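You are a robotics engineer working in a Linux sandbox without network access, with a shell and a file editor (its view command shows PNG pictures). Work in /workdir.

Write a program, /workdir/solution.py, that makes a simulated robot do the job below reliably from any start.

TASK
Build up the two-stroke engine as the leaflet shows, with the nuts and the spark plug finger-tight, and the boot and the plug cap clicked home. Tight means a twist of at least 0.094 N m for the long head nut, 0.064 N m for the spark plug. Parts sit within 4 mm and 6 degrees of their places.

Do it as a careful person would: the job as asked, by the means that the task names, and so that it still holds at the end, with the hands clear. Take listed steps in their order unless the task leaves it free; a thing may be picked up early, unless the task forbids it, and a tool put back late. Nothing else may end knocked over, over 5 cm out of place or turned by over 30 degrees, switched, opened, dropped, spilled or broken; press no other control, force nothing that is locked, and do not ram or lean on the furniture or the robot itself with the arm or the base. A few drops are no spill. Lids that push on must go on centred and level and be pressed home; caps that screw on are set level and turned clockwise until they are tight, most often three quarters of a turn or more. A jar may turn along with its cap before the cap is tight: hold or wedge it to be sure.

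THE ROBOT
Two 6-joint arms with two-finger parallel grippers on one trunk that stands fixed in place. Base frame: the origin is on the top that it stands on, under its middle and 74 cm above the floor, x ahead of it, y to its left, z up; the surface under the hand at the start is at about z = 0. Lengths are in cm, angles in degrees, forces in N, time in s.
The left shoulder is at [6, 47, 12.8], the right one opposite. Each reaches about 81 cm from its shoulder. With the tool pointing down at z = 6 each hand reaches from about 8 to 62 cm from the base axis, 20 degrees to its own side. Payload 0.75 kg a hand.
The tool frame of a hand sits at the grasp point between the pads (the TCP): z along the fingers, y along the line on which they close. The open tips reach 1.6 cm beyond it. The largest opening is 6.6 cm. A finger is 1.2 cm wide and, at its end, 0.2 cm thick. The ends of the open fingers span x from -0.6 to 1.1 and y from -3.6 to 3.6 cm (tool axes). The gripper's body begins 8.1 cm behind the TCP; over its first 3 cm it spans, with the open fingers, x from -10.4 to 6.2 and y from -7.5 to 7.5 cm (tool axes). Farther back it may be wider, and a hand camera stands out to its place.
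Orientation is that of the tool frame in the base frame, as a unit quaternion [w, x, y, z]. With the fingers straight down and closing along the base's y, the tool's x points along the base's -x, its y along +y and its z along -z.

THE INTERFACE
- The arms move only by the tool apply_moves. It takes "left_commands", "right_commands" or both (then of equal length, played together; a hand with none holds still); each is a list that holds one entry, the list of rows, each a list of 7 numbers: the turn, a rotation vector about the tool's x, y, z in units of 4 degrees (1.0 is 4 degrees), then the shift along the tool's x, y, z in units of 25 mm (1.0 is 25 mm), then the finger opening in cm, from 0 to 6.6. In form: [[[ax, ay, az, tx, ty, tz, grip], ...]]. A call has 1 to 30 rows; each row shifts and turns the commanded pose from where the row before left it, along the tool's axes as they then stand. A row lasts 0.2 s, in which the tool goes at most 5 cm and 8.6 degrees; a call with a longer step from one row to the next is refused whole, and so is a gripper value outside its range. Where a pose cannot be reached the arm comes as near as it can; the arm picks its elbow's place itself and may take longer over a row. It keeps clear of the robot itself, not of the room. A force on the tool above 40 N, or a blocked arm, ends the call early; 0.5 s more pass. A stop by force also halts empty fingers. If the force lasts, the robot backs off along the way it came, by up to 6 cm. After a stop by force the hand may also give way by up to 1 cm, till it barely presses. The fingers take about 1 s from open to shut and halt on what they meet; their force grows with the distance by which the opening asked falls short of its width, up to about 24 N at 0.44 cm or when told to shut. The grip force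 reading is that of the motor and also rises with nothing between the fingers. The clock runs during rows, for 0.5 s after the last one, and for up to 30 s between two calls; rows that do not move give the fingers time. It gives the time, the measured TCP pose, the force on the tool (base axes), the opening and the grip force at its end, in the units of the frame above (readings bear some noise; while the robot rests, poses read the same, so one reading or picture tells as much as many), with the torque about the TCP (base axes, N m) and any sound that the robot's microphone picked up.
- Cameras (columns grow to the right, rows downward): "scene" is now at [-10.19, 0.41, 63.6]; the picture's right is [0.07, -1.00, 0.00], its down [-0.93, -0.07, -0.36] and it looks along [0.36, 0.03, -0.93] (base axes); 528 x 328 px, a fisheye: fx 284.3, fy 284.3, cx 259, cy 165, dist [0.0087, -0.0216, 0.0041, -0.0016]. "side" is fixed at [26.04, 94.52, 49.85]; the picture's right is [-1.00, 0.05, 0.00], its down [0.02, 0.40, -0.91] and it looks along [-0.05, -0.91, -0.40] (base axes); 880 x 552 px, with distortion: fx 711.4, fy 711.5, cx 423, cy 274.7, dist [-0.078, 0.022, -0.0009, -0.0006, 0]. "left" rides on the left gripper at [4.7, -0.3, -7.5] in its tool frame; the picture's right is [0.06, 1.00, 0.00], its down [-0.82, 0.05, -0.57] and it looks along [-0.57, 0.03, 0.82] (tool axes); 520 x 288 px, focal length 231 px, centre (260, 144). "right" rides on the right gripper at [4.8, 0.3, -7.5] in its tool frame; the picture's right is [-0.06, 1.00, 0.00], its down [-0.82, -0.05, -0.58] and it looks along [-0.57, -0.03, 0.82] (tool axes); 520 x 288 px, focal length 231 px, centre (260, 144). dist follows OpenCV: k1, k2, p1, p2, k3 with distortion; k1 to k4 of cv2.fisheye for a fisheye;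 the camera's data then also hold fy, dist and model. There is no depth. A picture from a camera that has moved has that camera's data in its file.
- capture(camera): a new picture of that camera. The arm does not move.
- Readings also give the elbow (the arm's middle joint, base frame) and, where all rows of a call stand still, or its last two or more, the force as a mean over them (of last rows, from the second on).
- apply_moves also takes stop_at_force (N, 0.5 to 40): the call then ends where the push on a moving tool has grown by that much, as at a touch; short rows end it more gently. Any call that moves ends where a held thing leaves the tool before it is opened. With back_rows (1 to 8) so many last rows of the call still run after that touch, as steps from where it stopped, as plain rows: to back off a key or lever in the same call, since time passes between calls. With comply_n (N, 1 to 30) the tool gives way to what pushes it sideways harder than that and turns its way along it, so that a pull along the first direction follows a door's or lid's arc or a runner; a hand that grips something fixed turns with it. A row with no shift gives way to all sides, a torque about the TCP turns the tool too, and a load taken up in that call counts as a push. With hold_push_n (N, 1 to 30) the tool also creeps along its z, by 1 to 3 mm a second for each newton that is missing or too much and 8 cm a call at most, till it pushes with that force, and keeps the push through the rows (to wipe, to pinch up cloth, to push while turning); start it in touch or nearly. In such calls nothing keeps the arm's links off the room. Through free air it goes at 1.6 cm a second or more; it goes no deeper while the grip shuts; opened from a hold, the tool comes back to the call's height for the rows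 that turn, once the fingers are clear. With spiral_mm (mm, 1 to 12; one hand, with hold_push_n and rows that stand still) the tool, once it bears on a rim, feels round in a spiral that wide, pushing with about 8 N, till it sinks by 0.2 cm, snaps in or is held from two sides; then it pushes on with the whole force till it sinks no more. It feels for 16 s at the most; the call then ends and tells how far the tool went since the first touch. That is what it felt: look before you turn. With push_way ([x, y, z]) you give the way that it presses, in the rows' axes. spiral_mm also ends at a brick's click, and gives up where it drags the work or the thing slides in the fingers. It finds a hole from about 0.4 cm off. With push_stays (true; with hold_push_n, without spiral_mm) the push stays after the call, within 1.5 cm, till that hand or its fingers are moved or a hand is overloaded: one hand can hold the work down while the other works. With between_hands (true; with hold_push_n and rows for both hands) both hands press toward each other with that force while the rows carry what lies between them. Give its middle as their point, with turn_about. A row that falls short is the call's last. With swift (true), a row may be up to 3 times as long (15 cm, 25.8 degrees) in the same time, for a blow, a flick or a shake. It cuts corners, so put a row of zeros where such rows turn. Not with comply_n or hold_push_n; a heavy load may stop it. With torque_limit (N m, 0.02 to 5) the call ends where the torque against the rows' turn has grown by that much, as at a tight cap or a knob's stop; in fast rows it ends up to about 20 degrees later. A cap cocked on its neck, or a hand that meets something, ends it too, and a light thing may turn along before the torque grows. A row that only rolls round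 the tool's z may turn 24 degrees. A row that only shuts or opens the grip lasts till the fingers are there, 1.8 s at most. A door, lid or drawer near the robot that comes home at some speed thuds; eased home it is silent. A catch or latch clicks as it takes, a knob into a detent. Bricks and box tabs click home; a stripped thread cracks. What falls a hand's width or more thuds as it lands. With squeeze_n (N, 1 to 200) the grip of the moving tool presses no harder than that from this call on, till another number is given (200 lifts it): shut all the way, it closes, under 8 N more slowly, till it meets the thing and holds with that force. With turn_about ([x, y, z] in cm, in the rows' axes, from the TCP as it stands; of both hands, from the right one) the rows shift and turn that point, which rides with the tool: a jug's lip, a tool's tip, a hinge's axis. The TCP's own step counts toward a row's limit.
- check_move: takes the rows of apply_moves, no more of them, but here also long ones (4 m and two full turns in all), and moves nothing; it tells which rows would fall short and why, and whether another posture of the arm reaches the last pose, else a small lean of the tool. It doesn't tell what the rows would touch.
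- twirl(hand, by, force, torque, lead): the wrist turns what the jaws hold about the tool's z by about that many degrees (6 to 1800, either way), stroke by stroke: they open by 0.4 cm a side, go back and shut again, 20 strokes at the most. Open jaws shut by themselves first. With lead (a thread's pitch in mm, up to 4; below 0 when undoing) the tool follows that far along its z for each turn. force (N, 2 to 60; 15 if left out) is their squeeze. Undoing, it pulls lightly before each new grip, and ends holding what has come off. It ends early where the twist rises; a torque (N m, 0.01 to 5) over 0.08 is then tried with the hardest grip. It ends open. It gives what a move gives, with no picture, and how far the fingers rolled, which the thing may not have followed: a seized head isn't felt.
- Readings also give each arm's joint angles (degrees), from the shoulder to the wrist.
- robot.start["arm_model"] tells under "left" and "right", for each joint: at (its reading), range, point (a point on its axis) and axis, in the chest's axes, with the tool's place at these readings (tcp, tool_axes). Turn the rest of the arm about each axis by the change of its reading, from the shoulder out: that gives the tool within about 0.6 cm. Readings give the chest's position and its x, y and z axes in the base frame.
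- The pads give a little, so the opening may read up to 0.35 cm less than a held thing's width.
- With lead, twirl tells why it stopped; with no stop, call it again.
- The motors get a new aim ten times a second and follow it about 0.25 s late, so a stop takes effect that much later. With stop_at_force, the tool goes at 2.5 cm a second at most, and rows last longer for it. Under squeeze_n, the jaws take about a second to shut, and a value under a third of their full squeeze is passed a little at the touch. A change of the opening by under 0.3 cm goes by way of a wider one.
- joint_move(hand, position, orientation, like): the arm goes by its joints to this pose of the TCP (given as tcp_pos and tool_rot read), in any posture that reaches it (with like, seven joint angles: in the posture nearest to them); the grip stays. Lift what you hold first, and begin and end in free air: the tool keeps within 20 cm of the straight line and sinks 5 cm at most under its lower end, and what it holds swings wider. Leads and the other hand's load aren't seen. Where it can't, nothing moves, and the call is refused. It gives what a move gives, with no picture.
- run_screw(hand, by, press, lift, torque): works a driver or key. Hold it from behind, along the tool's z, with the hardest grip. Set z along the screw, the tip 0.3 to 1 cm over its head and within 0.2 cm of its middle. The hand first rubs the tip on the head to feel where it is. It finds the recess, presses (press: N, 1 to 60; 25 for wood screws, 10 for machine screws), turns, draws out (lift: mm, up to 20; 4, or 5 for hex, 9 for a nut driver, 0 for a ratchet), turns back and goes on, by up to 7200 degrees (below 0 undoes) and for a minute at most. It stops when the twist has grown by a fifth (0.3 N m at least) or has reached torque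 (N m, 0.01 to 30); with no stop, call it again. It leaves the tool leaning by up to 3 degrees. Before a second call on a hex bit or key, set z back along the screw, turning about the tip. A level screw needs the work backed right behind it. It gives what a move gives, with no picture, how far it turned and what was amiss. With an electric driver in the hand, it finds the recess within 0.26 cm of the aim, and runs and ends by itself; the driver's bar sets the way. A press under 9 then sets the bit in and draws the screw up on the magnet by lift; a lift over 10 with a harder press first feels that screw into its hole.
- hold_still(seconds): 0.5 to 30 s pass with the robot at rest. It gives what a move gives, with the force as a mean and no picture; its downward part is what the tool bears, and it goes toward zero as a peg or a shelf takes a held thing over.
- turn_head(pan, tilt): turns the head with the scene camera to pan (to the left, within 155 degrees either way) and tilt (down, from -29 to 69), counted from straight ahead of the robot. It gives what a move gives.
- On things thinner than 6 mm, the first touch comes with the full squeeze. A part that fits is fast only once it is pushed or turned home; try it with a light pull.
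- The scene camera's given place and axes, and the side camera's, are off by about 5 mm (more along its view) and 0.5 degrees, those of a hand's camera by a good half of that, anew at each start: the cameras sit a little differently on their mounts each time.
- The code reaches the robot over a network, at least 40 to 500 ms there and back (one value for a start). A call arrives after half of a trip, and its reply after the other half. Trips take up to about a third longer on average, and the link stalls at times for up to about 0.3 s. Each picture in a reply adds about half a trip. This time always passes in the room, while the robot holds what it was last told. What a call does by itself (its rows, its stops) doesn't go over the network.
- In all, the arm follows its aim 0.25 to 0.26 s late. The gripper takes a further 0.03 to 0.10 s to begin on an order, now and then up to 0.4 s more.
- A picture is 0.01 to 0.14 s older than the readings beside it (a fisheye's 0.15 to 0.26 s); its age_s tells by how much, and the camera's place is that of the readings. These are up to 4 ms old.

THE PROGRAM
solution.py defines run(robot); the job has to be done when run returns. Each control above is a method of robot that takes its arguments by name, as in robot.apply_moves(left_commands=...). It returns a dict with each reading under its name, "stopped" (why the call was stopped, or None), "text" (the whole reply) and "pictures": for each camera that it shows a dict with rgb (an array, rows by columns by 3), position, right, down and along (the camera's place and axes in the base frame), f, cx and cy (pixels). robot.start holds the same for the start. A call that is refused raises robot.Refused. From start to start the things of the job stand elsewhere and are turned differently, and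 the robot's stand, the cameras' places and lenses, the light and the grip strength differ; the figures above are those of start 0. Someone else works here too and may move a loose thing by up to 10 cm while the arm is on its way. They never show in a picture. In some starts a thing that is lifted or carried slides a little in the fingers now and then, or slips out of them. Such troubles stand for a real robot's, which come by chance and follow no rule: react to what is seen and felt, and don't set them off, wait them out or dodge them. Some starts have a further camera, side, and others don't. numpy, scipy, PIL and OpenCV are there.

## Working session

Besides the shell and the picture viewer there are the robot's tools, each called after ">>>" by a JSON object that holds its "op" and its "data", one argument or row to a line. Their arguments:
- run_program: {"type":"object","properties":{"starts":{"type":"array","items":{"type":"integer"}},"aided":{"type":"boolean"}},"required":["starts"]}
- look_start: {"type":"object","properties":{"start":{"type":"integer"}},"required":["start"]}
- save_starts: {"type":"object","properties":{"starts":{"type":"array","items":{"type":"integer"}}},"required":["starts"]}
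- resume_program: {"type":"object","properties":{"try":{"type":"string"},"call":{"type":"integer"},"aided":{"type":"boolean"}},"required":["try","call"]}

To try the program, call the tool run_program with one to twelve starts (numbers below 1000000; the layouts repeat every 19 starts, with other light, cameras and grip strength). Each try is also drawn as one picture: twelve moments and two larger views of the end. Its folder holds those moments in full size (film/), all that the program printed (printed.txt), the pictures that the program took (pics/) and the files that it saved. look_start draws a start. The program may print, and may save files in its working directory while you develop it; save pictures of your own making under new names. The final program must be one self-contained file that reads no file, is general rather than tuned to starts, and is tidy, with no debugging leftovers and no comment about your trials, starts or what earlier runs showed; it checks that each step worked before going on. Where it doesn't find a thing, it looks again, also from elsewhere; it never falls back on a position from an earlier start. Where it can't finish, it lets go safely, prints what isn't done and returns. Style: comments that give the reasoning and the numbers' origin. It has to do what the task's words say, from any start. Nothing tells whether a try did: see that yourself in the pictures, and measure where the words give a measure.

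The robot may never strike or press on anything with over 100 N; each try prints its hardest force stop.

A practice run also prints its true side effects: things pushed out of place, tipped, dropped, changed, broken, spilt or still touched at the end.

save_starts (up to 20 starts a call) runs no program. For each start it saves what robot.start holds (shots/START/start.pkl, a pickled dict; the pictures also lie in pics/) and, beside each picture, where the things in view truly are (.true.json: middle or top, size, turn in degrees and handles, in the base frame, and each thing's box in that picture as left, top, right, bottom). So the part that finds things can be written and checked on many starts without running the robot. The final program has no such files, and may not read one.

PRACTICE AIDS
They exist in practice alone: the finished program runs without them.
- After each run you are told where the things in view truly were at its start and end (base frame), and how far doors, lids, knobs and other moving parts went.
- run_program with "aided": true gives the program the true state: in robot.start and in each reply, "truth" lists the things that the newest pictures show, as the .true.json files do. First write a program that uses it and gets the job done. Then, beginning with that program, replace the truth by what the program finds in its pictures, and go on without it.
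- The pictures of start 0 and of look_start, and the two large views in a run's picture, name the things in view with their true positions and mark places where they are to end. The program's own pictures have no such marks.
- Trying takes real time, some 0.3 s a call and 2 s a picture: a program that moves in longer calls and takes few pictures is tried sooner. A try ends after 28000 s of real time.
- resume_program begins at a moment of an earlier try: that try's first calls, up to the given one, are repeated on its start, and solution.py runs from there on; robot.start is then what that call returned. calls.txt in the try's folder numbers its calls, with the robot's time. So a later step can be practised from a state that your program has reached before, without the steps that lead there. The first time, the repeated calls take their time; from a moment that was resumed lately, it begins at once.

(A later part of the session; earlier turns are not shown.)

>>> {"op": "run_program", "data": {
  "starts": [57,58,59,60,61,64,67,70,72,73,74,75],
  "aided": true
}}

```text
start 57: the program ran to its end; ended at 1742 s after 613 calls; force stops 0; side effects: none; picture: runs/016_start57/film.png
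truly, at the start (base frame, cm): green base gasket middle [13.5, 31.5, 2.0], turned -90.0 degrees; finned cylinder barrel middle [26.0, 19.7, 4.2], turned -90.0 degrees; copper head gasket middle [25.0, 31.5, 2.0], turned -90.0 degrees; cylinder head middle [33.9, -17.1, 2.2], turned 92.0 degrees; thick head washer middle [12.0, -16.0, 2.0], turned -90.0 degrees; thick head washer middle [12.0, -21.0, 2.0], turned -90.0 degrees; thick head washer middle [12.0, -26.0, 2.0], turned -90.0 degrees; reed valve block middle [4.4, 19.1, 2.4], turned -33.0 degrees; long head nut middle [29.7, -5.3, 2.1], turned -34.0 degrees; long head nut middle [32.3, -33.6, 2.1], turned -28.0 degrees; long head nut middle [32.3, 1.4, 2.1], turned 21.0 degrees; long head nut middle [29.8, -45.0, 1.2], turned -26.0 degrees; spark plug middle [27.5, -22.0, 4.3], turned -5.0 degrees; red plug cap middle [24.9, -40.3, 2.7], turned -144.0 degrees; rubber inlet boot middle [36.4, 16.2, 1.6], turned 97.0 degrees; crankcase middle [19.5, 1.5, 11.5], turned -90.0 degrees
truly, at the end (base frame, cm): green base gasket middle [19.5, 1.6, 11.4], turned 90.0 degrees; finned cylinder barrel middle [19.4, 0.6, 14.7], turned -90.0 degrees; copper head gasket middle [19.6, 1.6, 18.1], turned -90.0 degrees; cylinder head middle [19.4, 1.5, 19.6], turned -90.0 degrees; thick head washer middle [21.6, 3.9, 21.1], turned 156.0 degrees; thick head washer middle [17.4, -1.0, 21.1], turned -155.0 degrees; thick head washer middle [21.6, -1.0, 21.1], turned -172.0 degrees; thick head washer middle [17.5, 4.0, 21.1], turned -143.0 degrees; reed valve block middle [19.6, 9.8, 8.7], turned -90.0 degrees; long head nut middle [17.4, -1.0, 22.4], turned -132.0 degrees; long head nut middle [17.4, 4.0, 22.4], turned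 173.0 degrees; long head nut middle [21.6, 4.0, 22.4], turned 9.0 degrees; long head nut middle [21.6, -1.0, 22.4], turned 25.0 degrees; spark plug middle [19.4, 1.5, 23.1], turned 6.0 degrees; red plug cap middle [19.4, 1.5, 25.3], turned -163.0 degrees; rubber inlet boot middle [19.6, 9.8, 11.5], turned 49.0 degrees
truly, parts that move: door lever turns from 0 (shut) to 40 (open) degrees: -0 at the start, -0 to -0 on the way, -0 at the end; oil drum pump crank turns from 0 (shut) to 340 (open) degrees: 0 at the start, 0 to 0 on the way, 0 at the end
The engine is built up.
calls 613 clock 1742.1 real 3224 cpu 221 MB 245

start 58: the program ran to its end; ended at 140 s after 51 calls; force stops 0; side effects: none; picture: runs/016_start58/film.png
truly, at the start (base frame, cm): green base gasket middle [23.5, 31.5, 2.0], turned -90.0 degrees; finned cylinder barrel middle [44.7, 17.0, 4.0], turned 92.0 degrees; copper head gasket middle [35.0, 31.5, 2.0], turned -90.0 degrees; cylinder head middle [41.6, -34.1, 2.3], turned 50.0 degrees; thick head washer middle [22.0, -16.0, 2.0], turned -90.0 degrees; thick head washer middle [22.0, -21.0, 2.0], turned -90.0 degrees; thick head washer middle [22.0, -26.0, 2.0], turned -90.0 degrees; thick head washer middle [22.0, -31.0, 2.0], turned -90.0 degrees; reed valve block middle [27.0, 49.9, 2.4], turned 1.0 degrees; long head nut middle [20.4, 10.5, 2.1], turned 105.0 degrees; long head nut middle [11.7, -15.2, 1.2], turned 41.0 degrees; long head nut middle [16.0, -36.7, 1.2], turned 166.0 degrees; long head nut middle [27.6, -12.1, 2.1], turned 138.0 degrees; spark plug middle [39.5, -2.3, 4.3], turned 119.0 degrees; red plug cap middle [17.8, -19.8, 3.6], turned 89.0 degrees; rubber inlet boot middle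 [9.0, 15.4, 1.6], turned 34.0 degrees
truly, at the end (base frame, cm): green base gasket middle [23.5, 31.5, 2.0], turned -90.0 degrees; finned cylinder barrel middle [44.7, 17.0, 4.0], turned 92.0 degrees; copper head gasket middle [35.0, 31.5, 2.0], turned -90.0 degrees; cylinder head middle [41.6, -34.1, 2.3], turned 50.0 degrees; thick head washer middle [22.0, -16.0, 2.0], turned -90.0 degrees; thick head washer middle [22.0, -21.0, 2.0], turned -90.0 degrees; thick head washer middle [22.0, -26.0, 2.0], turned -90.0 degrees; thick head washer middle [22.0, -31.0, 2.0], turned -90.0 degrees; reed valve block middle [27.0, 49.9, 2.4], turned 1.0 degrees; long head nut middle [20.4, 10.5, 2.1], turned 105.0 degrees; long head nut middle [11.7, -15.2, 1.2], turned 41.0 degrees; long head nut middle [16.0, -36.7, 1.2], turned 166.0 degrees; long head nut middle [27.6, -12.1, 2.1], turned 138.0 degrees; spark plug middle [39.5, -2.3, 4.3], turned 119.0 degrees; red plug cap middle [17.8, -19.8, 3.6], turned 89.0 degrees; rubber inlet boot middle [9.0, 15.4, 1.6], turned 34.0 degrees
Stopped, because the right arm stopped: out of reach. Not built in: reed block, boot, green gasket, barrel, copper gasket, head, washer, washer, washer, washer, nut, nut, nut, nut, spark plug, plug cap.
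calls 51 clock 139.6 real 240 cpu 36 MB 213

start 59: the program ran to its end; ended at 174 s after 54 calls; force stops 1, the hardest at 58 N; side effects: none; picture: runs/016_start59/film.png
truly, at the start (base frame, cm): green base gasket middle [13.5, 31.5, 2.0], turned -90.0 degrees; finned cylinder barrel middle [31.8, 1.0, 4.2], turned 90.0 degrees; copper head gasket middle [25.0, 31.5, 2.0], turned -90.0 degrees; cylinder head middle [33.2, -24.0, 2.3], turned 99.0 degrees; thick head washer middle [12.0, -16.0, 2.0], turned -90.0 degrees; thick head washer middle [12.0, -21.0, 2.0], turned -90.0 degrees; thick head washer middle [12.0, -26.0, 2.0], turned -90.0 degrees; thick head washer middle [12.0, -31.0, 2.0], turned -90.0 degrees; reed valve block middle [31.9, 17.4, 3.3], turned -40.0 degrees; long head nut middle [10.1, 1.3, 2.1], turned 109.0 degrees; long head nut middle [5.8, -15.6, 1.2], turned -135.0 degrees; long head nut middle [9.0, -29.0, 2.1], turned 91.0 degrees; long head nut middle [3.8, -22.8, 1.2], turned -103.0 degrees; spark plug middle [28.8, -10.3, 4.3], turned 73.0 degrees; red plug cap middle [21.0, -31.9, 3.6], turned -34.0 degrees; rubber inlet boot middle [22.7, 16.5, 2.5], turned 124.0 degrees
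truly, at the end (base frame, cm): green base gasket middle [13.5, 31.5, 2.0], turned -90.0 degrees; finned cylinder barrel middle [31.8, 1.0, 4.2], turned 90.0 degrees; copper head gasket middle [25.0, 31.5, 2.0], turned -90.0 degrees; cylinder head middle [33.2, -24.0, 2.3], turned 99.0 degrees; thick head washer middle [12.0, -16.0, 2.0], turned -90.0 degrees; thick head washer middle [12.0, -21.0, 2.0], turned -90.0 degrees; thick head washer middle [12.0, -26.0, 2.0], turned -90.0 degrees; thick head washer middle [12.0, -31.0, 2.0], turned -90.0 degrees; reed valve block middle [31.9, 17.4, 3.3], turned -40.0 degrees; long head nut middle [10.1, 1.3, 2.1], turned 109.0 degrees; long head nut middle [5.8, -15.6, 1.2], turned -135.0 degrees; long head nut middle [9.0, -29.0, 2.1], turned 91.0 degrees; long head nut middle [3.8, -22.8, 1.2], turned -103.0 degrees; spark plug middle [28.8, -10.3, 4.3], turned 73.0 degrees; red plug cap middle [21.0, -31.9, 3.6], turned -34.0 degrees; rubber inlet boot middle [22.7, 16.5, 2.5], turned 124.0 degrees
Stopped, because the right arm stopped: stopped in row 30 (right hand): the force on the tool passed its limit at 58 N (the readings are from after the stop); the commanded pose is now the measured one. Not built in: reed block, boot, green gasket, barrel, copper gasket, head, washer, washer, washer, washer, nut, nut, nut, nut, spark plug, plug cap.
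calls 54 clock 173.4 real 321 cpu 45 MB 218

start 60: the program ran to its end; ended at 330 s after 156 calls; force stops 0; side effects: none; picture: runs/016_start60/film.png
truly, at the start (base frame, cm): green base gasket middle [28.5, 26.5, 2.0], turned -90.0 degrees; finned cylinder barrel middle [46.9, 7.7, 4.2], turned -108.0 degrees; copper head gasket middle [40.0, 26.5, 2.0], turned -90.0 degrees; cylinder head middle [45.8, -44.6, 2.0], turned -137.0 degrees; thick head washer middle [27.0, -21.0, 2.0], turned -90.0 degrees; reed valve block middle [20.6, 17.6, 2.4], turned 160.0 degrees; long head nut middle [31.0, -34.3, 2.1], turned 75.0 degrees; long head nut middle [16.9, -32.6, 1.2], turned -120.0 degrees; long head nut middle [50.3, -16.7, 0.7], turned 89.0 degrees; long head nut middle [6.5, -29.1, 1.2], turned -124.0 degrees; spark plug middle [29.8, -46.2, 3.4], turned -162.0 degrees; red plug cap middle [49.7, -23.0, 2.7], turned 30.0 degrees; rubber inlet boot middle [36.7, 36.1, 2.0], turned 140.0 degrees; crankcase middle [34.5, -3.5, 11.5], turned -90.0 degrees; engine job board middle [35.5, -3.5, 1.8], turned -90.0 degrees
truly, at the end (base frame, cm): green base gasket middle [28.5, 26.5, 2.0], turned -90.0 degrees; finned cylinder barrel middle [46.8, 7.7, 4.2], turned -108.0 degrees; copper head gasket middle [40.0, 26.5, 2.0], turned -90.0 degrees; cylinder head middle [45.8, -44.6, 2.0], turned -137.0 degrees; thick head washer middle [27.0, -21.0, 2.0], turned -90.0 degrees; thick head washer middle [27.0, -26.0, 2.0], turned -90.0 degrees; thick head washer middle [27.0, -31.0, 2.0], turned -90.0 degrees; thick head washer middle [27.0, -36.0, 2.0], turned -90.0 degrees; reed valve block middle [34.5, 4.9, 8.7], turned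 91.0 degrees; long head nut middle [31.0, -34.3, 2.1], turned 75.0 degrees; long head nut middle [16.9, -32.6, 1.2], turned -120.0 degrees; long head nut middle [50.3, -16.7, 0.7], turned 89.0 degrees; long head nut middle [6.5, -29.1, 1.2], turned -124.0 degrees; spark plug middle [29.8, -46.2, 3.4], turned -162.0 degrees; red plug cap middle [49.7, -23.0, 2.7], turned 30.0 degrees; rubber inlet boot middle [36.7, 36.1, 2.0], turned 140.0 degrees
truly, parts that move: oil drum pump crank turns from 0 (shut) to 340 (open) degrees: 0 at the start, 0 to 0 on the way, 0 at the end
reed block: it does not sit right
reed block: the jaws closed to 4.78 cm
reed block: the jaws closed to 4.78 cm
reed block: the jaws closed to 4.79 cm
reed block: the jaws closed to 4.78 cm
reed block: the jaws closed to 4.76 cm
reed block: the jaws closed to 4.76 cm
reed block: the jaws closed to 4.78 cm
Stopped, because the reed block could not be built in. Not built in: reed block, boot, green gasket, barrel, copper gasket, head, washer, washer, washer, washer, nut, nut, nut, nut, spark plug, plug cap.
calls 156 clock 330.0 real 544 cpu 77 MB 238

start 61: the program ran to its end; ended at 2000 s after 718 calls; force stops 1, the hardest at 40 N; side effects: none; picture: runs/016_start61/film.png
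truly, at the start (base frame, cm): green base gasket middle [23.5, 36.5, 2.0], turned -90.0 degrees; finned cylinder barrel middle [36.0, 24.7, 4.2], turned -90.0 degrees; copper head gasket middle [35.0, 36.5, 2.0], turned -90.0 degrees; cylinder head middle [43.9, -11.0, 2.3], turned 82.0 degrees; thick head washer middle [22.0, -11.0, 2.0], turned -90.0 degrees; thick head washer middle [22.0, -16.0, 2.0], turned -90.0 degrees; thick head washer middle [22.0, -21.0, 2.0], turned -90.0 degrees; thick head washer middle [22.0, -26.0, 2.0], turned -90.0 degrees; reed valve block middle [15.1, 21.5, 2.4], turned -13.0 degrees; long head nut middle [26.4, -29.5, 2.1], turned -45.0 degrees; long head nut middle [14.4, -22.8, 1.2], turned -99.0 degrees; long head nut middle [47.2, -20.4, 1.2], turned 122.0 degrees; long head nut middle [14.3, -17.2, 1.2], turned -15.0 degrees; spark plug middle [20.4, -0.3, 4.3], turned 49.0 degrees; red plug cap middle [25.5, -24.1, 3.6], turned 76.0 degrees; rubber inlet boot middle [17.7, -7.8, 2.5], turned 96.0 degrees
truly, at the end (base frame, cm): green base gasket middle [29.5, 6.4, 11.4], turned 90.0 degrees; finned cylinder barrel middle [29.5, 5.6, 14.7], turned -90.0 degrees; copper head gasket middle [29.4, 6.3, 18.1], turned -90.0 degrees; cylinder head middle [29.5, 6.2, 19.6], turned 90.0 degrees; thick head washer middle [31.7, 8.8, 21.1], turned -135.0 degrees; thick head washer middle [27.4, 3.8, 21.1], turned -8.0 degrees; thick head washer middle [31.7, 3.8, 21.1], turned 60.0 degrees; thick head washer middle [27.4, 8.8, 21.1], turned -30.0 degrees; reed valve block middle [29.5, 14.8, 8.7], turned -91.0 degrees; long head nut middle [31.6, 3.8, 22.4], turned -112.0 degrees; long head nut middle [27.4, 3.8, 22.4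], turned 78.0 degrees; long head nut middle [27.4, 8.8, 22.4], turned 127.0 degrees; long head nut middle [31.6, 8.8, 22.4], turned -18.0 degrees; spark plug middle [29.5, 6.2, 23.1], turned -2.0 degrees; red plug cap middle [29.5, 6.2, 25.3], turned -154.0 degrees; rubber inlet boot middle [29.5, 14.8, 11.5], turned 128.0 degrees
nut: it is not where it was
nut: the right arm stopped: stopped in row 5 (right hand): the force on the tool passed its limit at 40 N (the readings are from after the stop); the commanded pose is now the measured one
The engine is built up.
calls 718 clock 1999.6 real 3689 cpu 229 MB 240

start 64: the program ran to its end; ended at 1962 s after 710 calls; force stops 2, the hardest at 40 N; side effects: none; picture: runs/016_start64/film.png
truly, at the start (base frame, cm): green base gasket middle [23.5, 31.5, 2.0], turned -90.0 degrees; finned cylinder barrel middle [43.0, 22.7, 4.2], turned 97.0 degrees; copper head gasket middle [35.0, 31.5, 2.0], turned -90.0 degrees; cylinder head middle [24.0, -44.6, 1.4], turned -160.0 degrees; thick head washer middle [22.0, -16.0, 2.0], turned -90.0 degrees; thick head washer middle [22.0, -21.0, 2.0], turned -90.0 degrees; thick head washer middle [22.0, -26.0, 2.0], turned -90.0 degrees; thick head washer middle [22.0, -31.0, 2.0], turned -90.0 degrees; reed valve block middle [15.9, 27.2, 2.4], turned -28.0 degrees; long head nut middle [39.4, -20.3, 2.1], turned -103.0 degrees; long head nut middle [31.5, -13.6, 2.1], turned -13.0 degrees; long head nut middle [38.9, 4.1, 2.1], turned 100.0 degrees; long head nut middle [36.7, -12.1, 2.1], turned -126.0 degrees; spark plug middle [46.9, -10.4, 1.6], turned 108.0 degrees; red plug cap middle [48.5, -27.9, 2.7], turned 10.0 degrees; rubber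 inlet boot middle [42.9, -6.2, 2.5], turned 4.0 degrees
truly, at the end (base frame, cm): green base gasket middle [29.4, 1.7, 11.4], turned 88.0 degrees; finned cylinder barrel middle [29.5, 0.7, 14.7], turned -90.0 degrees; copper head gasket middle [29.3, 1.6, 18.1], turned -90.0 degrees; cylinder head middle [29.5, 1.6, 19.6], turned 90.0 degrees; thick head washer middle [31.5, 4.1, 21.1], turned 15.0 degrees; thick head washer middle [27.3, -0.9, 21.1], turned -158.0 degrees; thick head washer middle [31.5, -0.9, 21.1], turned -164.0 degrees; thick head washer middle [27.4, 4.1, 21.1], turned 153.0 degrees; reed valve block middle [29.6, 9.9, 8.7], turned 90.0 degrees; long head nut middle [27.3, 4.1, 22.4], turned -77.0 degrees; long head nut middle [27.3, -0.9, 22.4], turned -166.0 degrees; long head nut middle [31.5, 4.1, 22.4], turned 162.0 degrees; long head nut middle [31.5, -0.9, 22.4], turned 54.0 degrees; spark plug middle [29.5, 1.6, 23.1], turned -97.0 degrees; red plug cap middle [29.5, 1.6, 25.3], turned 53.0 degrees; rubber inlet boot middle [29.6, 9.9, 11.5], turned -74.0 degrees
nut: the right arm stopped: stopped in row 4 (right hand): the force on the tool passed its limit at 40 N (the readings are from after the stop); the commanded pose is now the measured one
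spark plug: it is not where it was
spark plug: the right arm stopped: stopped in row 10 (right hand): the force on the tool passed its limit at 40 N (the readings are from after the stop); the commanded pose is now the measured one
spark plug: no grip can be found
spark plug: it has slipped out
spark plug: it does not sit right
The engine is built up.
calls 710 clock 1961.7 real 3707 cpu 236 MB 252

start 67: the program ran to its end; ended at 411 s after 159 calls; force stops 0; side effects: none; picture: runs/016_start67/film.png
truly, at the start (base frame, cm): green base gasket middle [23.5, 31.5, 2.0], turned -90.0 degrees; finned cylinder barrel middle [46.6, 32.6, 3.8], turned 5.0 degrees; copper head gasket middle [35.0, 31.5, 2.0], turned -90.0 degrees; cylinder head middle [41.7, -18.5, 2.3], turned 136.0 degrees; thick head washer middle [22.0, -16.0, 2.0], turned -90.0 degrees; thick head washer middle [22.0, -21.0, 2.0], turned -90.0 degrees; thick head washer middle [22.0, -26.0, 2.0], turned -90.0 degrees; thick head washer middle [22.0, -31.0, 2.0], turned -90.0 degrees; reed valve block middle [20.3, 16.5, 2.6], turned -159.0 degrees; long head nut middle [33.6, -32.9, 2.1], turned 125.0 degrees; long head nut middle [18.3, 8.4, 2.1], turned -1.0 degrees; long head nut middle [37.3, -32.8, 2.1], turned -70.0 degrees; long head nut middle [19.6, -36.2, 2.1], turned -45.0 degrees; spark plug middle [12.5, -13.5, 0.8], turned -50.0 degrees; red plug cap middle [17.8, -20.6, 3.6], turned 53.0 degrees; rubber inlet boot middle [43.0, 10.1, 2.5], turned 104.0 degrees
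truly, at the end (base frame, cm): green base gasket middle [23.5, 31.5, 2.0], turned -90.0 degrees; finned cylinder barrel middle [46.6, 32.6, 3.8], turned 5.0 degrees; copper head gasket middle [35.0, 31.5, 2.0], turned -90.0 degrees; cylinder head middle [41.7, -18.5, 2.3], turned 136.0 degrees; thick head washer middle [22.0, -16.0, 2.0], turned -90.0 degrees; thick head washer middle [22.0, -21.0, 2.0], turned -90.0 degrees; thick head washer middle [22.0, -26.0, 2.0], turned -90.0 degrees; thick head washer middle [22.0, -31.0, 2.0], turned -90.0 degrees; reed valve block middle [29.6, 9.9, 8.7], turned -90.0 degrees; long head nut middle [33.1, -24.9, 2.1], turned 125.0 degrees; long head nut middle [18.3, 8.4, 2.1], turned -1.0 degrees; long head nut middle [37.3, -32.8, 2.1], turned -70.0 degrees; long head nut middle [19.6, -36.2, 2.1], turned -45.0 degrees; spark plug middle [12.5, -13.5, 0.8], turned -50.0 degrees; red plug cap middle [17.8, -20.6, 3.6], turned 53.0 degrees; rubber inlet boot middle [43.0, 10.1, 2.5], turned 104.0 degrees
reed block: it does not sit right
reed block: the jaws closed to 4.8 cm
reed block: the jaws closed to 4.79 cm
reed block: the jaws closed to 4.79 cm
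reed block: the jaws closed to 4.79 cm
reed block: the jaws closed to 4.79 cm
reed block: the jaws closed to 4.8 cm
reed block: the jaws closed to 4.8 cm
Stopped, because the reed block could not be built in. Not built in: reed block, boot, green gasket, barrel, copper gasket, head, washer, washer, washer, washer, nut, nut, nut, nut, spark plug, plug cap.
calls 159 clock 410.3 real 622 cpu 83 MB 242

start 70: the program ran to its end; ended at 2459 s after 1028 calls; force stops 0; side effects: te spark is still touched; picture: runs/016_start70/film.png
truly, at the start (base frame, cm): green base gasket middle [28.5, 36.5, 2.0], turned -90.0 degrees; finned cylinder barrel middle [48.1, 11.7, 4.2], turned -68.0 degrees; copper head gasket middle [40.0, 36.5, 2.0], turned -90.0 degrees; cylinder head middle [40.5, -40.3, 1.4], turned 81.0 degrees; thick head washer middle [27.0, -11.0, 2.0], turned -90.0 degrees; thick head washer middle [27.0, -16.0, 2.0], turned -90.0 degrees; thick head washer middle [27.0, -21.0, 2.0], turned -90.0 degrees; thick head washer middle [27.0, -26.0, 2.0], turned -90.0 degrees; reed valve block middle [24.5, 23.4, 3.3], turned 21.0 degrees; long head nut middle [5.9, -18.7, 1.2], turned 141.0 degrees; long head nut middle [20.9, -12.5, 1.2], turned 126.0 degrees; long head nut middle [20.6, -9.1, 0.7], turned -90.0 degrees; long head nut middle [44.5, -22.0, 2.1], turned -62.0 degrees; spark plug middle [54.7, -22.8, 0.8], turned -80.0 degrees; red plug cap middle [24.2, -4.5, 3.6], turned -109.0 degrees; rubber inlet boot middle [13.8, 18.5, 1.6], turned 34.0 degrees
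truly, at the end (base frame, cm): green base gasket middle [34.5, 6.6, 11.4], turned -90.0 degrees; finned cylinder barrel middle [34.5, 7.3, 14.7], turned 90.0 degrees; copper head gasket middle [34.4, 6.5, 18.1], turned -90.0 degrees; cylinder head middle [34.6, 6.5, 19.6], turned -90.0 degrees; thick head washer middle [36.6, 9.0, 21.1], turned -171.0 degrees; thick head washer middle [32.4, 4.0, 21.1], turned -153.0 degrees; thick head washer middle [36.5, 3.9, 21.1], turned 176.0 degrees; thick head washer middle [32.3, 9.0, 21.1], turned 98.0 degrees; reed valve block middle [34.5, 15.0, 8.7], turned -90.0 degrees; long head nut middle [32.4, 4.0, 22.4], turned -160.0 degrees; long head nut middle [36.6, 9.0, 22.4], turned 42.0 degrees; long head nut middle [36.6, 4.0, 22.4], turned -51.0 degrees; long head nut middle [32.4, 9.0, 22.4], turned -81.0 degrees; spark plug middle [34.0, 6.3, 24.5], turned -16.0 degrees; red plug cap middle [24.2, -4.5, 3.6], turned -109.0 degrees; rubber inlet boot middle [34.5, 15.0, 11.5], turned 30.0 degrees
head: it is not where it was
spark plug: its thread does not catch
spark plug: its thread does not catch
spark plug: no grip can be found
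spark plug: its thread does not catch
spark plug: no grip can be found
spark plug: its thread does not catch
spark plug: no grip can be found
spark plug: its thread does not catch
Stopped, because the spark plug could not be built in. Not built in: spark plug, plug cap.
calls 1028 clock 2459.2 real 5689 cpu 262 MB 246

start 72: the program ran to its end; ended at 234 s after 93 calls; force stops 0; side effects: none; picture: runs/016_start72/film.png
truly, at the start (base frame, cm): green base gasket middle [28.5, 36.5, 2.0], turned -90.0 degrees; finned cylinder barrel middle [41.0, 24.7, 4.2], turned -90.0 degrees; copper head gasket middle [40.0, 36.5, 2.0], turned -90.0 degrees; cylinder head middle [37.0, -30.4, 2.3], turned -96.0 degrees; thick head washer middle [27.0, -11.0, 2.0], turned -90.0 degrees; thick head washer middle [27.0, -16.0, 2.0], turned -90.0 degrees; thick head washer middle [27.0, -21.0, 2.0], turned -90.0 degrees; thick head washer middle [27.0, -26.0, 2.0], turned -90.0 degrees; reed valve block middle [18.3, 37.5, 2.1], turned 96.0 degrees; long head nut middle [44.7, -7.6, 2.1], turned 107.0 degrees; long head nut middle [23.5, -13.3, 2.1], turned 7.0 degrees; long head nut middle [39.6, -21.0, 2.1], turned -70.0 degrees; long head nut middle [43.1, -29.8, 2.1], turned -138.0 degrees; spark plug middle [50.6, -15.7, 3.4], turned -144.0 degrees; red plug cap middle [20.3, -23.4, 2.7], turned -131.0 degrees; rubber inlet boot middle [50.1, 16.1, 2.0], turned 88.0 degrees
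truly, at the end (base frame, cm): green base gasket middle [28.5, 36.5, 2.0], turned -90.0 degrees; finned cylinder barrel middle [41.0, 24.7, 4.2], turned -90.0 degrees; copper head gasket middle [40.0, 36.5, 2.0], turned -90.0 degrees; cylinder head middle [37.0, -30.4, 2.3], turned -96.0 degrees; thick head washer middle [27.0, -11.0, 2.0], turned -90.0 degrees; thick head washer middle [27.0, -16.0, 2.0], turned -90.0 degrees; thick head washer middle [27.0, -21.0, 2.0], turned -90.0 degrees; thick head washer middle [27.0, -26.0, 2.0], turned -90.0 degrees; reed valve block middle [18.3, 37.5, 2.1], turned 96.0 degrees; long head nut middle [44.7, -7.6, 2.1], turned 107.0 degrees; long head nut middle [23.5, -13.3, 2.1], turned 7.0 degrees; long head nut middle [39.6, -21.0, 2.1], turned -70.0 degrees; long head nut middle [43.1, -29.8, 2.1], turned -138.0 degrees; spark plug middle [50.6, -15.7, 3.4], turned -144.0 degrees; red plug cap middle [20.3, -23.4, 2.7], turned -131.0 degrees; rubber inlet boot middle [50.1, 16.1, 2.0], turned 88.0 degrees
reed block: the left arm stopped: out of reach
reed block: the left arm stopped: out of reach
reed block: the left arm stopped: out of reach
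reed block: the left arm stopped: out of reach
reed block: the left arm stopped: out of reach
reed block: the left arm stopped: out of reach
reed block: the left arm stopped: out of reach
reed block: the left arm stopped: out of reach
Stopped, because the reed block could not be built in. Not built in: reed block, boot, green gasket, barrel, copper gasket, head, washer, washer, washer, washer, nut, nut, nut, nut, spark plug, plug cap.
calls 93 clock 234.3 real 413 cpu 65 MB 260

start 73: the program ran to its end; ended at 1876 s after 895 calls; force stops 2, the hardest at 47 N; side effects: none; picture: runs/016_start73/film.png
truly, at the start (base frame, cm): green base gasket middle [18.5, 31.5, 2.0], turned -90.0 degrees; finned cylinder barrel middle [31.0, 19.7, 4.2], turned -90.0 degrees; copper head gasket middle [30.0, 31.5, 2.0], turned -90.0 degrees; cylinder head middle [4.5, -15.5, 1.4], turned -9.0 degrees; thick head washer middle [17.0, -16.0, 2.0], turned -90.0 degrees; thick head washer middle [17.0, -31.0, 2.0], turned -90.0 degrees; reed valve block middle [42.4, 3.8, 2.1], turned 90.0 degrees; long head nut middle [20.0, 15.7, 2.1], turned 64.0 degrees; long head nut middle [34.2, -26.0, 2.1], turned 41.0 degrees; long head nut middle [27.2, -28.6, 2.1], turned -70.0 degrees; long head nut middle [18.6, -44.7, 1.2], turned -22.0 degrees; spark plug middle [33.4, -40.5, 3.4], turned -163.0 degrees; red plug cap middle [13.0, -31.7, 3.6], turned -1.0 degrees; rubber inlet boot middle [41.4, 26.9, 1.6], turned 84.0 degrees; crankcase middle [24.5, 1.5, 11.5], turned -90.0 degrees; engine job board middle [25.5, 1.5, 1.8], turned -90.0 degrees
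truly, at the end (base frame, cm): green base gasket middle [18.5, 31.5, 2.0], turned -90.0 degrees; finned cylinder barrel middle [31.0, 19.7, 4.2], turned -90.0 degrees; copper head gasket middle [30.0, 31.5, 2.0], turned -90.0 degrees; cylinder head middle [4.5, -15.5, 1.4], turned -9.0 degrees; thick head washer middle [17.0, -16.0, 2.0], turned -90.0 degrees; thick head washer middle [17.0, -31.0, 2.0], turned -90.0 degrees; reed valve block middle [45.8, 33.8, 2.1], turned 1.0 degrees; long head nut middle [20.0, 15.7, 2.1], turned 64.0 degrees; long head nut middle [34.2, -26.0, 2.1], turned 41.0 degrees; long head nut middle [27.2, -28.6, 2.1], turned -70.0 degrees; long head nut middle [18.6, -44.7, 1.2], turned -22.0 degrees; spark plug middle [33.4, -40.5, 3.4], turned -163.0 degrees; red plug cap middle [13.0, -31.7, 3.6], turned -1.0 degrees; rubber inlet boot middle [41.4, 26.9, 1.6], turned 84.0 degrees
truly, parts that move: oil drum pump crank turns from 0 (shut) to 340 (open) degrees: 0 at the start, 0 to 0 on the way, 0 at the end
reed block: the left arm stopped: stopped in row 3 (left hand): the force on the tool passed its limit at 47 N (the readings are from after the stop); the commanded pose is now the measured one
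reed block: it does not go on
reed block: it does not go on
reed block: the left arm stopped: stopped in row 4 (left hand): the force on the tool passed its limit at 40 N (the readings are from after the stop); the commanded pose is now the measured one
reed block: it does not go on
reed block: it does not go on
reed block: it does not go on
reed block: it does not go on
Stopped, because the reed block could not be built in. Not built in: reed block, boot, green gasket, barrel, copper gasket, head, washer, washer, washer, washer, nut, nut, nut, nut, spark plug, plug cap.
calls 895 clock 1875.9 real 3052 cpu 189 MB 256

start 74: the program ran to its end; ended at 2243 s after 814 calls; force stops 0; side effects: none; picture: runs/016_start74/film.png
truly, at the start (base frame, cm): green base gasket middle [28.5, 26.5, 2.0], turned -90.0 degrees; finned cylinder barrel middle [51.1, 26.5, 3.8], turned -50.0 degrees; copper head gasket middle [40.0, 26.5, 2.0], turned -90.0 degrees; cylinder head middle [36.2, -43.5, 2.0], turned 174.0 degrees; thick head washer middle [27.0, -21.0, 2.0], turned -90.0 degrees; thick head washer middle [27.0, -26.0, 2.0], turned -90.0 degrees; thick head washer middle [27.0, -31.0, 2.0], turned -90.0 degrees; reed valve block middle [51.4, 9.0, 2.1], turned -92.0 degrees; long head nut middle [52.1, -33.6, 1.2], turned -4.0 degrees; long head nut middle [46.9, -12.9, 2.1], turned -117.0 degrees; long head nut middle [23.1, -2.6, 2.1], turned -102.0 degrees; long head nut middle [48.2, -6.0, 2.1], turned 133.0 degrees; spark plug middle [21.0, -43.7, 3.4], turned 118.0 degrees; red plug cap middle [29.7, -17.3, 3.6], turned 165.0 degrees; rubber inlet boot middle [21.1, -17.8, 2.1], turned 37.0 degrees; crankcase middle [34.5,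 -3.5, 11.5], turned -90.0 degrees
truly, at the end (base frame, cm): green base gasket middle [34.4, -3.5, 11.4], turned -90.0 degrees; finned cylinder barrel middle [34.4, -4.3, 14.7], turned -90.0 degrees; copper head gasket middle [34.6, -3.6, 18.1], turned -90.0 degrees; cylinder head middle [34.6, -3.5, 19.6], turned 90.0 degrees; thick head washer middle [36.7, -1.1, 21.1], turned -92.0 degrees; thick head washer middle [32.4, -6.0, 21.1], turned -109.0 degrees; thick head washer middle [36.6, -6.0, 21.1], turned -91.0 degrees; reed valve block middle [34.6, 4.9, 8.7], turned -88.0 degrees; long head nut middle [36.6, -1.1, 22.4], turned 34.0 degrees; long head nut middle [36.6, -6.1, 22.4], turned 147.0 degrees; long head nut middle [32.4, -6.1, 22.4], turned -105.0 degrees; long head nut middle [32.4, -1.1, 22.4], turned 171.0 degrees; spark plug middle [34.6, -3.5, 23.1], turned -135.0 degrees; red plug cap middle [34.6, -3.5, 25.3], turned 85.0 degrees; rubber inlet boot middle [34.6, 4.9, 11.5], turned -144.0 degrees
truly, parts that move: oil drum pump crank turns from 0 (shut) to 340 (open) degrees: 0 at the start, 0 to 0 on the way, 0 at the end; door lever turns from 0 (shut) to 40 (open) degrees: -0 at the start, -0 to -0 on the way, -0 at the end
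barrel: it is not where it was
The engine is built up.
calls 814 clock 2243.1 real 4312 cpu 256 MB 251

start 75: the program ran to its end; ended at 1727 s after 656 calls; force stops 0; side effects: none; picture: runs/016_start75/film.png
truly, at the start (base frame, cm): green base gasket middle [23.5, 31.5, 2.0], turned -90.0 degrees; finned cylinder barrel middle [8.6, 21.6, 3.3], turned 77.0 degrees; copper head gasket middle [35.0, 31.5, 2.0], turned -90.0 degrees; cylinder head middle [5.5, -30.0, 1.4], turned -28.0 degrees; thick head washer middle [22.0, -16.0, 2.0], turned -90.0 degrees; thick head washer middle [22.0, -21.0, 2.0], turned -90.0 degrees; thick head washer middle [22.0, -26.0, 2.0], turned -90.0 degrees; thick head washer middle [22.0, -31.0, 2.0], turned -90.0 degrees; reed valve block middle [40.7, 1.4, 3.3], turned 172.0 degrees; long head nut middle [36.2, -35.6, 2.1], turned -97.0 degrees; long head nut middle [18.6, -18.4, 2.1], turned 158.0 degrees; long head nut middle [22.4, -12.0, 2.1], turned 55.0 degrees; long head nut middle [20.7, -43.2, 1.2], turned -62.0 degrees; spark plug middle [28.3, -23.2, 4.3], turned 51.0 degrees; red plug cap middle [45.8, -16.1, 2.7], turned -139.0 degrees; rubber inlet boot middle [32.4, 40.8, 2.1], turned -106.0 degrees
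truly, at the end (base frame, cm): green base gasket middle [29.5, 1.3, 11.4], turned 89.0 degrees; finned cylinder barrel middle [29.4, 0.6, 14.7], turned -91.0 degrees; copper head gasket middle [29.4, 1.5, 18.1], turned -90.0 degrees; cylinder head middle [29.4, 1.4, 19.6], turned 90.0 degrees; thick head washer middle [31.5, 3.8, 21.1], turned 175.0 degrees; thick head washer middle [27.4, -1.1, 21.1], turned -19.0 degrees; thick head washer middle [31.5, -1.2, 21.1], turned 16.0 degrees; thick head washer middle [27.4, 3.9, 21.1], turned 133.0 degrees; reed valve block middle [29.5, 9.7, 8.7], turned -89.0 degrees; long head nut middle [31.5, -1.1, 22.4], turned -7.0 degrees; long head nut middle [27.3, -1.1, 22.4], turned 147.0 degrees; long head nut middle [27.4, 3.9, 22.4], turned -22.0 degrees; long head nut middle [31.6, 3.9, 22.4], turned 162.0 degrees; spark plug middle [29.4, 1.4, 23.1], turned -149.0 degrees; red plug cap middle [29.4, 1.4, 25.3], turned -123.0 degrees; rubber inlet boot middle [29.5, 9.7, 11.5], turned -180.0 degrees
head: it is not where it was
The engine is built up.
calls 656 clock 1726.9 real 3437 cpu 199 MB 245
```

```bash
cd /workdir; for s in 58 59 72; do echo "#### $s"; grep -v "seed\|stock" runs/016_start$s/log.txt | cut -c1-330 | head -14; done; tail -4 runs/016_start58/replies.txt | cut -c1-700; echo; tail -7 runs/016_start59/replies.txt | cut -c1-700; echo; grep -B2 -m2 "short by" runs/016_start72/replies.txt | cut -c1-800; tail -3 runs/016_start58/calls.txt | cut -c1-300
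```

```text
#### 58
[49 136s]  right hand out of reach, approached as far as the arm can: row 10 (row 10: the arm would meet the robot's body; short by 0.5 cm and 1.0 degrees)
#### 59
[52 168s]  stopped in row 30 (right hand): the force on the tool passed its limit at 58 N (the readings are from after the stop); the commanded pose is now the measured one
#### 72
[60 169s] ===== reed block (0, 0) real 342 ('MB', 241, 241)
[60 169s] plan reed block left [5.89] lean 60 final True [6.6 5.28] 
[61 181s]  left hand out of reach, approached as far as the arm can: row 5 (row 5: the arm would meet the robot's body; short by 0.4 cm and 5.0 degrees)
[61 181s] MISHAP Trouble('the left arm stopped: out of reach') ['build_in', 'fetch', 'approach', 'go', 'move', 'follow', 'send']
[63 184s] plan reed block left [6.99] lean 60 final True [6.6 5.28] 
[65 188s]  left hand out of reach, approached as far as the arm can: row 2 (row 2: the arm would meet the robot's body; short by 0.3 cm and 3.0 degrees)
[65 188s] MISHAP Trouble('the left arm stopped: out of reach') ['build_in', 'fetch', 'approach', 'go', 'move', 'follow', 'send']
[67 190s] plan reed block left [8.75] lean 65 final True [6.6 5.28] 
[69 194s]  left hand out of reach, approached as far as the arm can: row 2 (row 2: the arm would meet the robot's body; short by 0.4 cm and 4.0 degrees)
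[69 194s] MISHAP Trouble('the left arm stopped: out of reach') ['build_in', 'fetch', 'approach', 'go', 'move', 'follow', 'send']
[71 196s] plan reed block left [9.49] lean 60 final True [6.6 5.28] 
[73 200s]  left hand out of reach, approached as far as the arm can: row 3 (row 3: the arm would meet the robot's body; short by 0.3 cm and 4.0 degrees)
[73 200s] MISHAP Trouble('the left arm stopped: out of reach') ['build_in', 'fetch', 'approach', 'go', 'move', 'follow', 'send']
[75 203s] plan reed block left [8.46] lean 60 final True [6.6 5.28] 
48 apply_moves t=132.7 left_tcp_pos: [23.4, 46.46, 30.74] | left_tool_rot: [-0.011, 0.008, 0.999, -0.032] | left_wrist_force: [-2.8, -0.9, -4.3] | left_ft_torque: [0.01, -0.11, 0.06] | left_grip_width: 6.58 | left_grasp_force: 0.1 | left_joint angles: [-2.4, -31.6, 0.0, 103.8, 3.8, 109.3, -2.2] | left_elbow: [-4.64, 46.54, 41.45] | left joints allow a turn about the tool's z of: [170.0, -170.0]
49 apply_moves t=135.5 right_tcp_pos: [17.96, -39.46, 10.12] | right_tool_rot: [-0.229, 0.372, 0.894, 0.102] | right_wrist_force: [0.7, -1.3, 3.4] | right_ft_torque: [-0.01, 0.06, 0.15] | right_grip_width: 6.61 | right_grasp_force: 0.0 | right_joint angles: [1.5, -25.3, 0.0, 145.0, 21.5, 81.2, 39.4] | right_elbow: [-1.41, -47.36, 42.57] | right hand out of reach, approached as far as the arm can: row 10 (row 10: the arm would meet the robot's body; short by 0.5 cm and 1.0 degrees) | right joints allow a turn about the tool's z of: [130.0, 0.0]
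50 joint_move t=136.3 right_tcp_pos: [17.97, -39.46, 10.11] | right_tool_rot: [-0.229, 0.375, 0.893, 0.101] | right_wrist_force: [-3.0, -2.8, 0.9] | right_ft_torque: [0.06, -0.01, 0.08] | right_grip_width: 6.61 | right_grasp_force: 0.0 | right_joint angles: [1.5, -25.2, 0.0, 145.0, 21.5, 81.2, 39.7] | right_elbow: [-1.41, -47.36, 42.57]
51 apply_moves t=139.6 right_tcp_pos: [23.73, -47.03, 30.81] | right_tool_rot: [0.005, -0.02, 1.0, -0.01] | right_wrist_force: [0.7, -1.5, 0.6] | right_ft_torque: [-0.04, 0.0, 0.06] | right_grip_width: 6.61 | right_grasp_force: 0.0 | right_joint angles: [1.2, -32.1, 0.0, 103.9, -1.2, 107.8, -1.5] | right_elbow: [-5.05, -47.33, 41.38] | right joints allow a turn about the tool's z of: [170.0, -170.0]

45 apply_moves t=120.7 left_tcp_pos: [55.57, 24.77, 24.86] | left_tool_rot: [0.03, 0.966, -0.109, 0.234] | left_wrist_force: [-2.9, 1.9, -1.2] | left_ft_torque: [-0.07, -0.07, -0.1] | left_grip_width: 6.59 | left_grasp_force: 0.0 | left_joint angles: [26.3, 19.3, 0.0, 64.2, -6.1, 69.8, -166.0] | left_elbow: [19.55, 40.28, 39.19] | left joints allow a turn about the tool's z of: [10.0, -340.0]
47 apply_moves t=149.7 left_tcp_pos: [24.7, 46.87, 30.82] | left_tool_rot: [0.006, -0.006, 1.0, 0.002] | left_wrist_force: [-0.1, -0.3, -0.6] | left_ft_torque: [0.0, -0.06, 0.06] | left_grip_width: 6.59 | left_grasp_force: 0.1 | left_joint angles: [0.6, -30.5, 0.0, 102.8, -0.2, 107.1, 1.2] | left_elbow: [-4.16, 47.25, 41.67] | left joints allow a turn about the tool's z of: [170.0, -170.0]
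48 apply_moves t=153.5 right_tcp_pos: [13.6, -30.82, 10.57] | right_tool_rot: [-0.359, 0.198, 0.909, 0.072] | right_wrist_force: [0.1, -0.9, -2.0] | right_ft_torque: [0.01, -0.06, -0.02] | right_grip_width: 6.59 | right_grasp_force: 0.0 | right_joint angles: [28.0, -13.3, 0.0, 140.6, 32.6, 83.9, 39.7] | right_elbow: [5.38, -47.62, 43.16] | right joints allow a turn about the tool's z of: [130.0, -210.0]
50 apply_moves t=158.4 right_tcp_pos: [9.03, -31.15, 11.17] | right_tool_rot: [-0.207, 0.305, 0.928, 0.062] | right_wrist_force: [0.1, -2.4, 1.4] | right_ft_torque: [0.03, 0.08, 0.1] | right_grip_width: 6.59 | right_grasp_force: 0.0 | right_joint angles: [48.0, -36.3, 0.0, 148.3, 25.9, 73.1, 75.7] | right_elbow: [-2.57, -56.7, 40.64] | right joints allow a turn about the tool's z of: [100.0, -250.0]
52 apply_moves t=168.0 right_tcp_pos: [53.24, -30.14, 23.18] | right_tool_rot: [-0.176, 0.607, 0.726, 0.273] | right_wrist_force: [-2.3, -2.5, 4.2] | right_ft_torque: [0.23, -0.77, -0.72] | right_grip_width: 6.59 | right_grasp_force: 0.0 | right_joint angles: [5.8, 20.2, 0.0, 69.7, 37.2, 82.1, 83.0] | right_elbow: [22.16, -45.58, 38.56] | right joints allow a turn about the tool's z of: [90.0, -250.0] | stops so far: 1, the hardest at 58 N | stopped in row 30 (right hand): the force on the tool passed its limit at 58 N (the readings are from after the stop); the commanded pose is now the measured one
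53 joint_move t=169.1 right_tcp_pos: [53.26, -30.12, 23.17] | right_tool_rot: [-0.175, 0.608, 0.724, 0.274] | right_wrist_force: [1.7, -0.2, 0.1] | right_ft_torque: [-0.1, -0.11, -0.11] | right_grip_width: 6.59 | right_grasp_force: 0.1 | right_joint angles: [5.9, 20.2, 0.0, 69.8, 37.2, 81.9, 83.0] | right_elbow: [22.16, -45.58, 38.56] | stops so far: 1, the hardest at 58 N
54 apply_moves t=173.4 right_tcp_pos: [24.13, -47.08, 30.74] | right_tool_rot: [-0.011, -0.004, 1.0, -0.003] | right_wrist_force: [1.1, -0.5, 1.6] | right_ft_torque: [0.05, 0.05, -0.08] | right_grip_width: 6.59 | right_grasp_force: 0.0 | right_joint angles: [0.1, -30.3, 0.0, 102.9, -0.3, 108.8, -0.6] | right_elbow: [-3.74, -46.89, 41.64] | right joints allow a turn about the tool's z of: [170.0, -170.0] | stops so far: 1, the hardest at 58 N

57 apply_moves t=165.0 left_tcp_pos: [19.19, 40.07, 10.98] | left_tool_rot: [-0.27, -0.281, 0.917, -0.083] | left_wrist_force: [-0.4, 1.7, -0.6] | left_ft_torque: [-0.03, 0.01, -0.1] | left_grip_width: 6.6 | left_grasp_force: 0.2 | left_joint angles: [2.2, -17.9, 0.0, 138.8, 18.8, 86.8, 30.5] | left_elbow: [2.71, 46.89, 43.17] | left joints allow a turn about the tool's z of: [200.0, -140.0]
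59 apply_moves t=169.1 left_tcp_pos: [16.9, 36.14, 10.98] | left_tool_rot: [-0.13, -0.227, 0.965, -0.025] | left_wrist_force: [-0.1, 1.6, -0.7] | left_ft_torque: [-0.09, -0.04, -0.06] | left_grip_width: 6.6 | left_grasp_force: 0.0 | left_joint angles: [29.0, -29.8, 0.0, 142.4, 12.5, 76.9, 51.7] | left_elbow: [-2.71, 51.47, 41.84] | left joints allow a turn about the tool's z of: [220.0, -120.0]
61 apply_moves t=181.4 left_tcp_pos: [16.64, 37.25, 9.92] | left_tool_rot: [-0.046, -0.167, 0.985, 0.009] | left_wrist_force: [5.2, -1.6, 2.2] | left_ft_torque: [-0.02, 0.12, -0.13] | left_grip_width: 6.6 | left_grasp_force: 0.0 | left_joint angles: [38.0, -34.2, 0.0, 146.0, 3.4, 72.6, 56.0] | left_elbow: [-3.34, 54.43, 41.01] | left hand out of reach, approached as far as the arm can: row 5 (row 5: the arm would meet the robot's body; short by 0.4 cm and 5.0 degrees) | left joints allow a turn about the tool's z of: [10.0, -110.0]
--
63 apply_moves t=184.4 left_tcp_pos: [16.61, 37.27, 9.89] | left_tool_rot: [-0.047, -0.167, 0.985, 0.01] | left_wrist_force: [4.6, -2.1, 1.8] | left_mean force: [5.92, -1.59, 1.45] | left_ft_torque: [-0.05, 0.14, -0.09] | left_grip_width: 6.6 | left_grasp_force: 0.1 | left_joint angles: [38.0, -34.3, 0.0, 146.1, 3.4, 72.6, 56.0] | left_elbow: [-3.34, 54.43, 41.01] | left joints allow a turn about the tool's z of: [10.0, -110.0]
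64 joint_move t=186.2 left_tcp_pos: [16.59, 37.28, 9.87] | left_tool_rot: [-0.047, -0.167, 0.985, 0.01] | left_wrist_force: [-2.6, 2.2, -0.9] | left_ft_torque: [-0.08, -0.02, 0.04] | left_grip_width: 6.6 | left_grasp_force: 0.0 | left_joint angles: [38.1, -34.2, 0.0, 146.1, 3.4, 72.6, 56.1] | left_elbow: [-3.34, 54.43, 41.01]
65 apply_moves t=187.5 left_tcp_pos: [16.6, 37.28, 9.87] | left_tool_rot: [-0.047, -0.167, 0.985, 0.01] | left_wrist_force: [-0.6, -2.5, 0.6] | left_ft_torque: [-0.01, 0.11, 0.06] | left_grip_width: 6.6 | left_grasp_force: 0.1 | left_joint angles: [38.1, -34.2, 0.0, 146.1, 3.4, 72.6, 56.1] | left_elbow: [-3.34, 54.43, 41.01] | left hand out of reach, approached as far as the arm can: row 2 (row 2: the arm would meet the robot's body; short by 0.3 cm and 3.0 degrees) | left joints allow a turn about the tool's z of: [230.0, -120.0]
49 135.5 s apply_moves
50 136.3 s joint_move
51 139.6 s apply_moves
```

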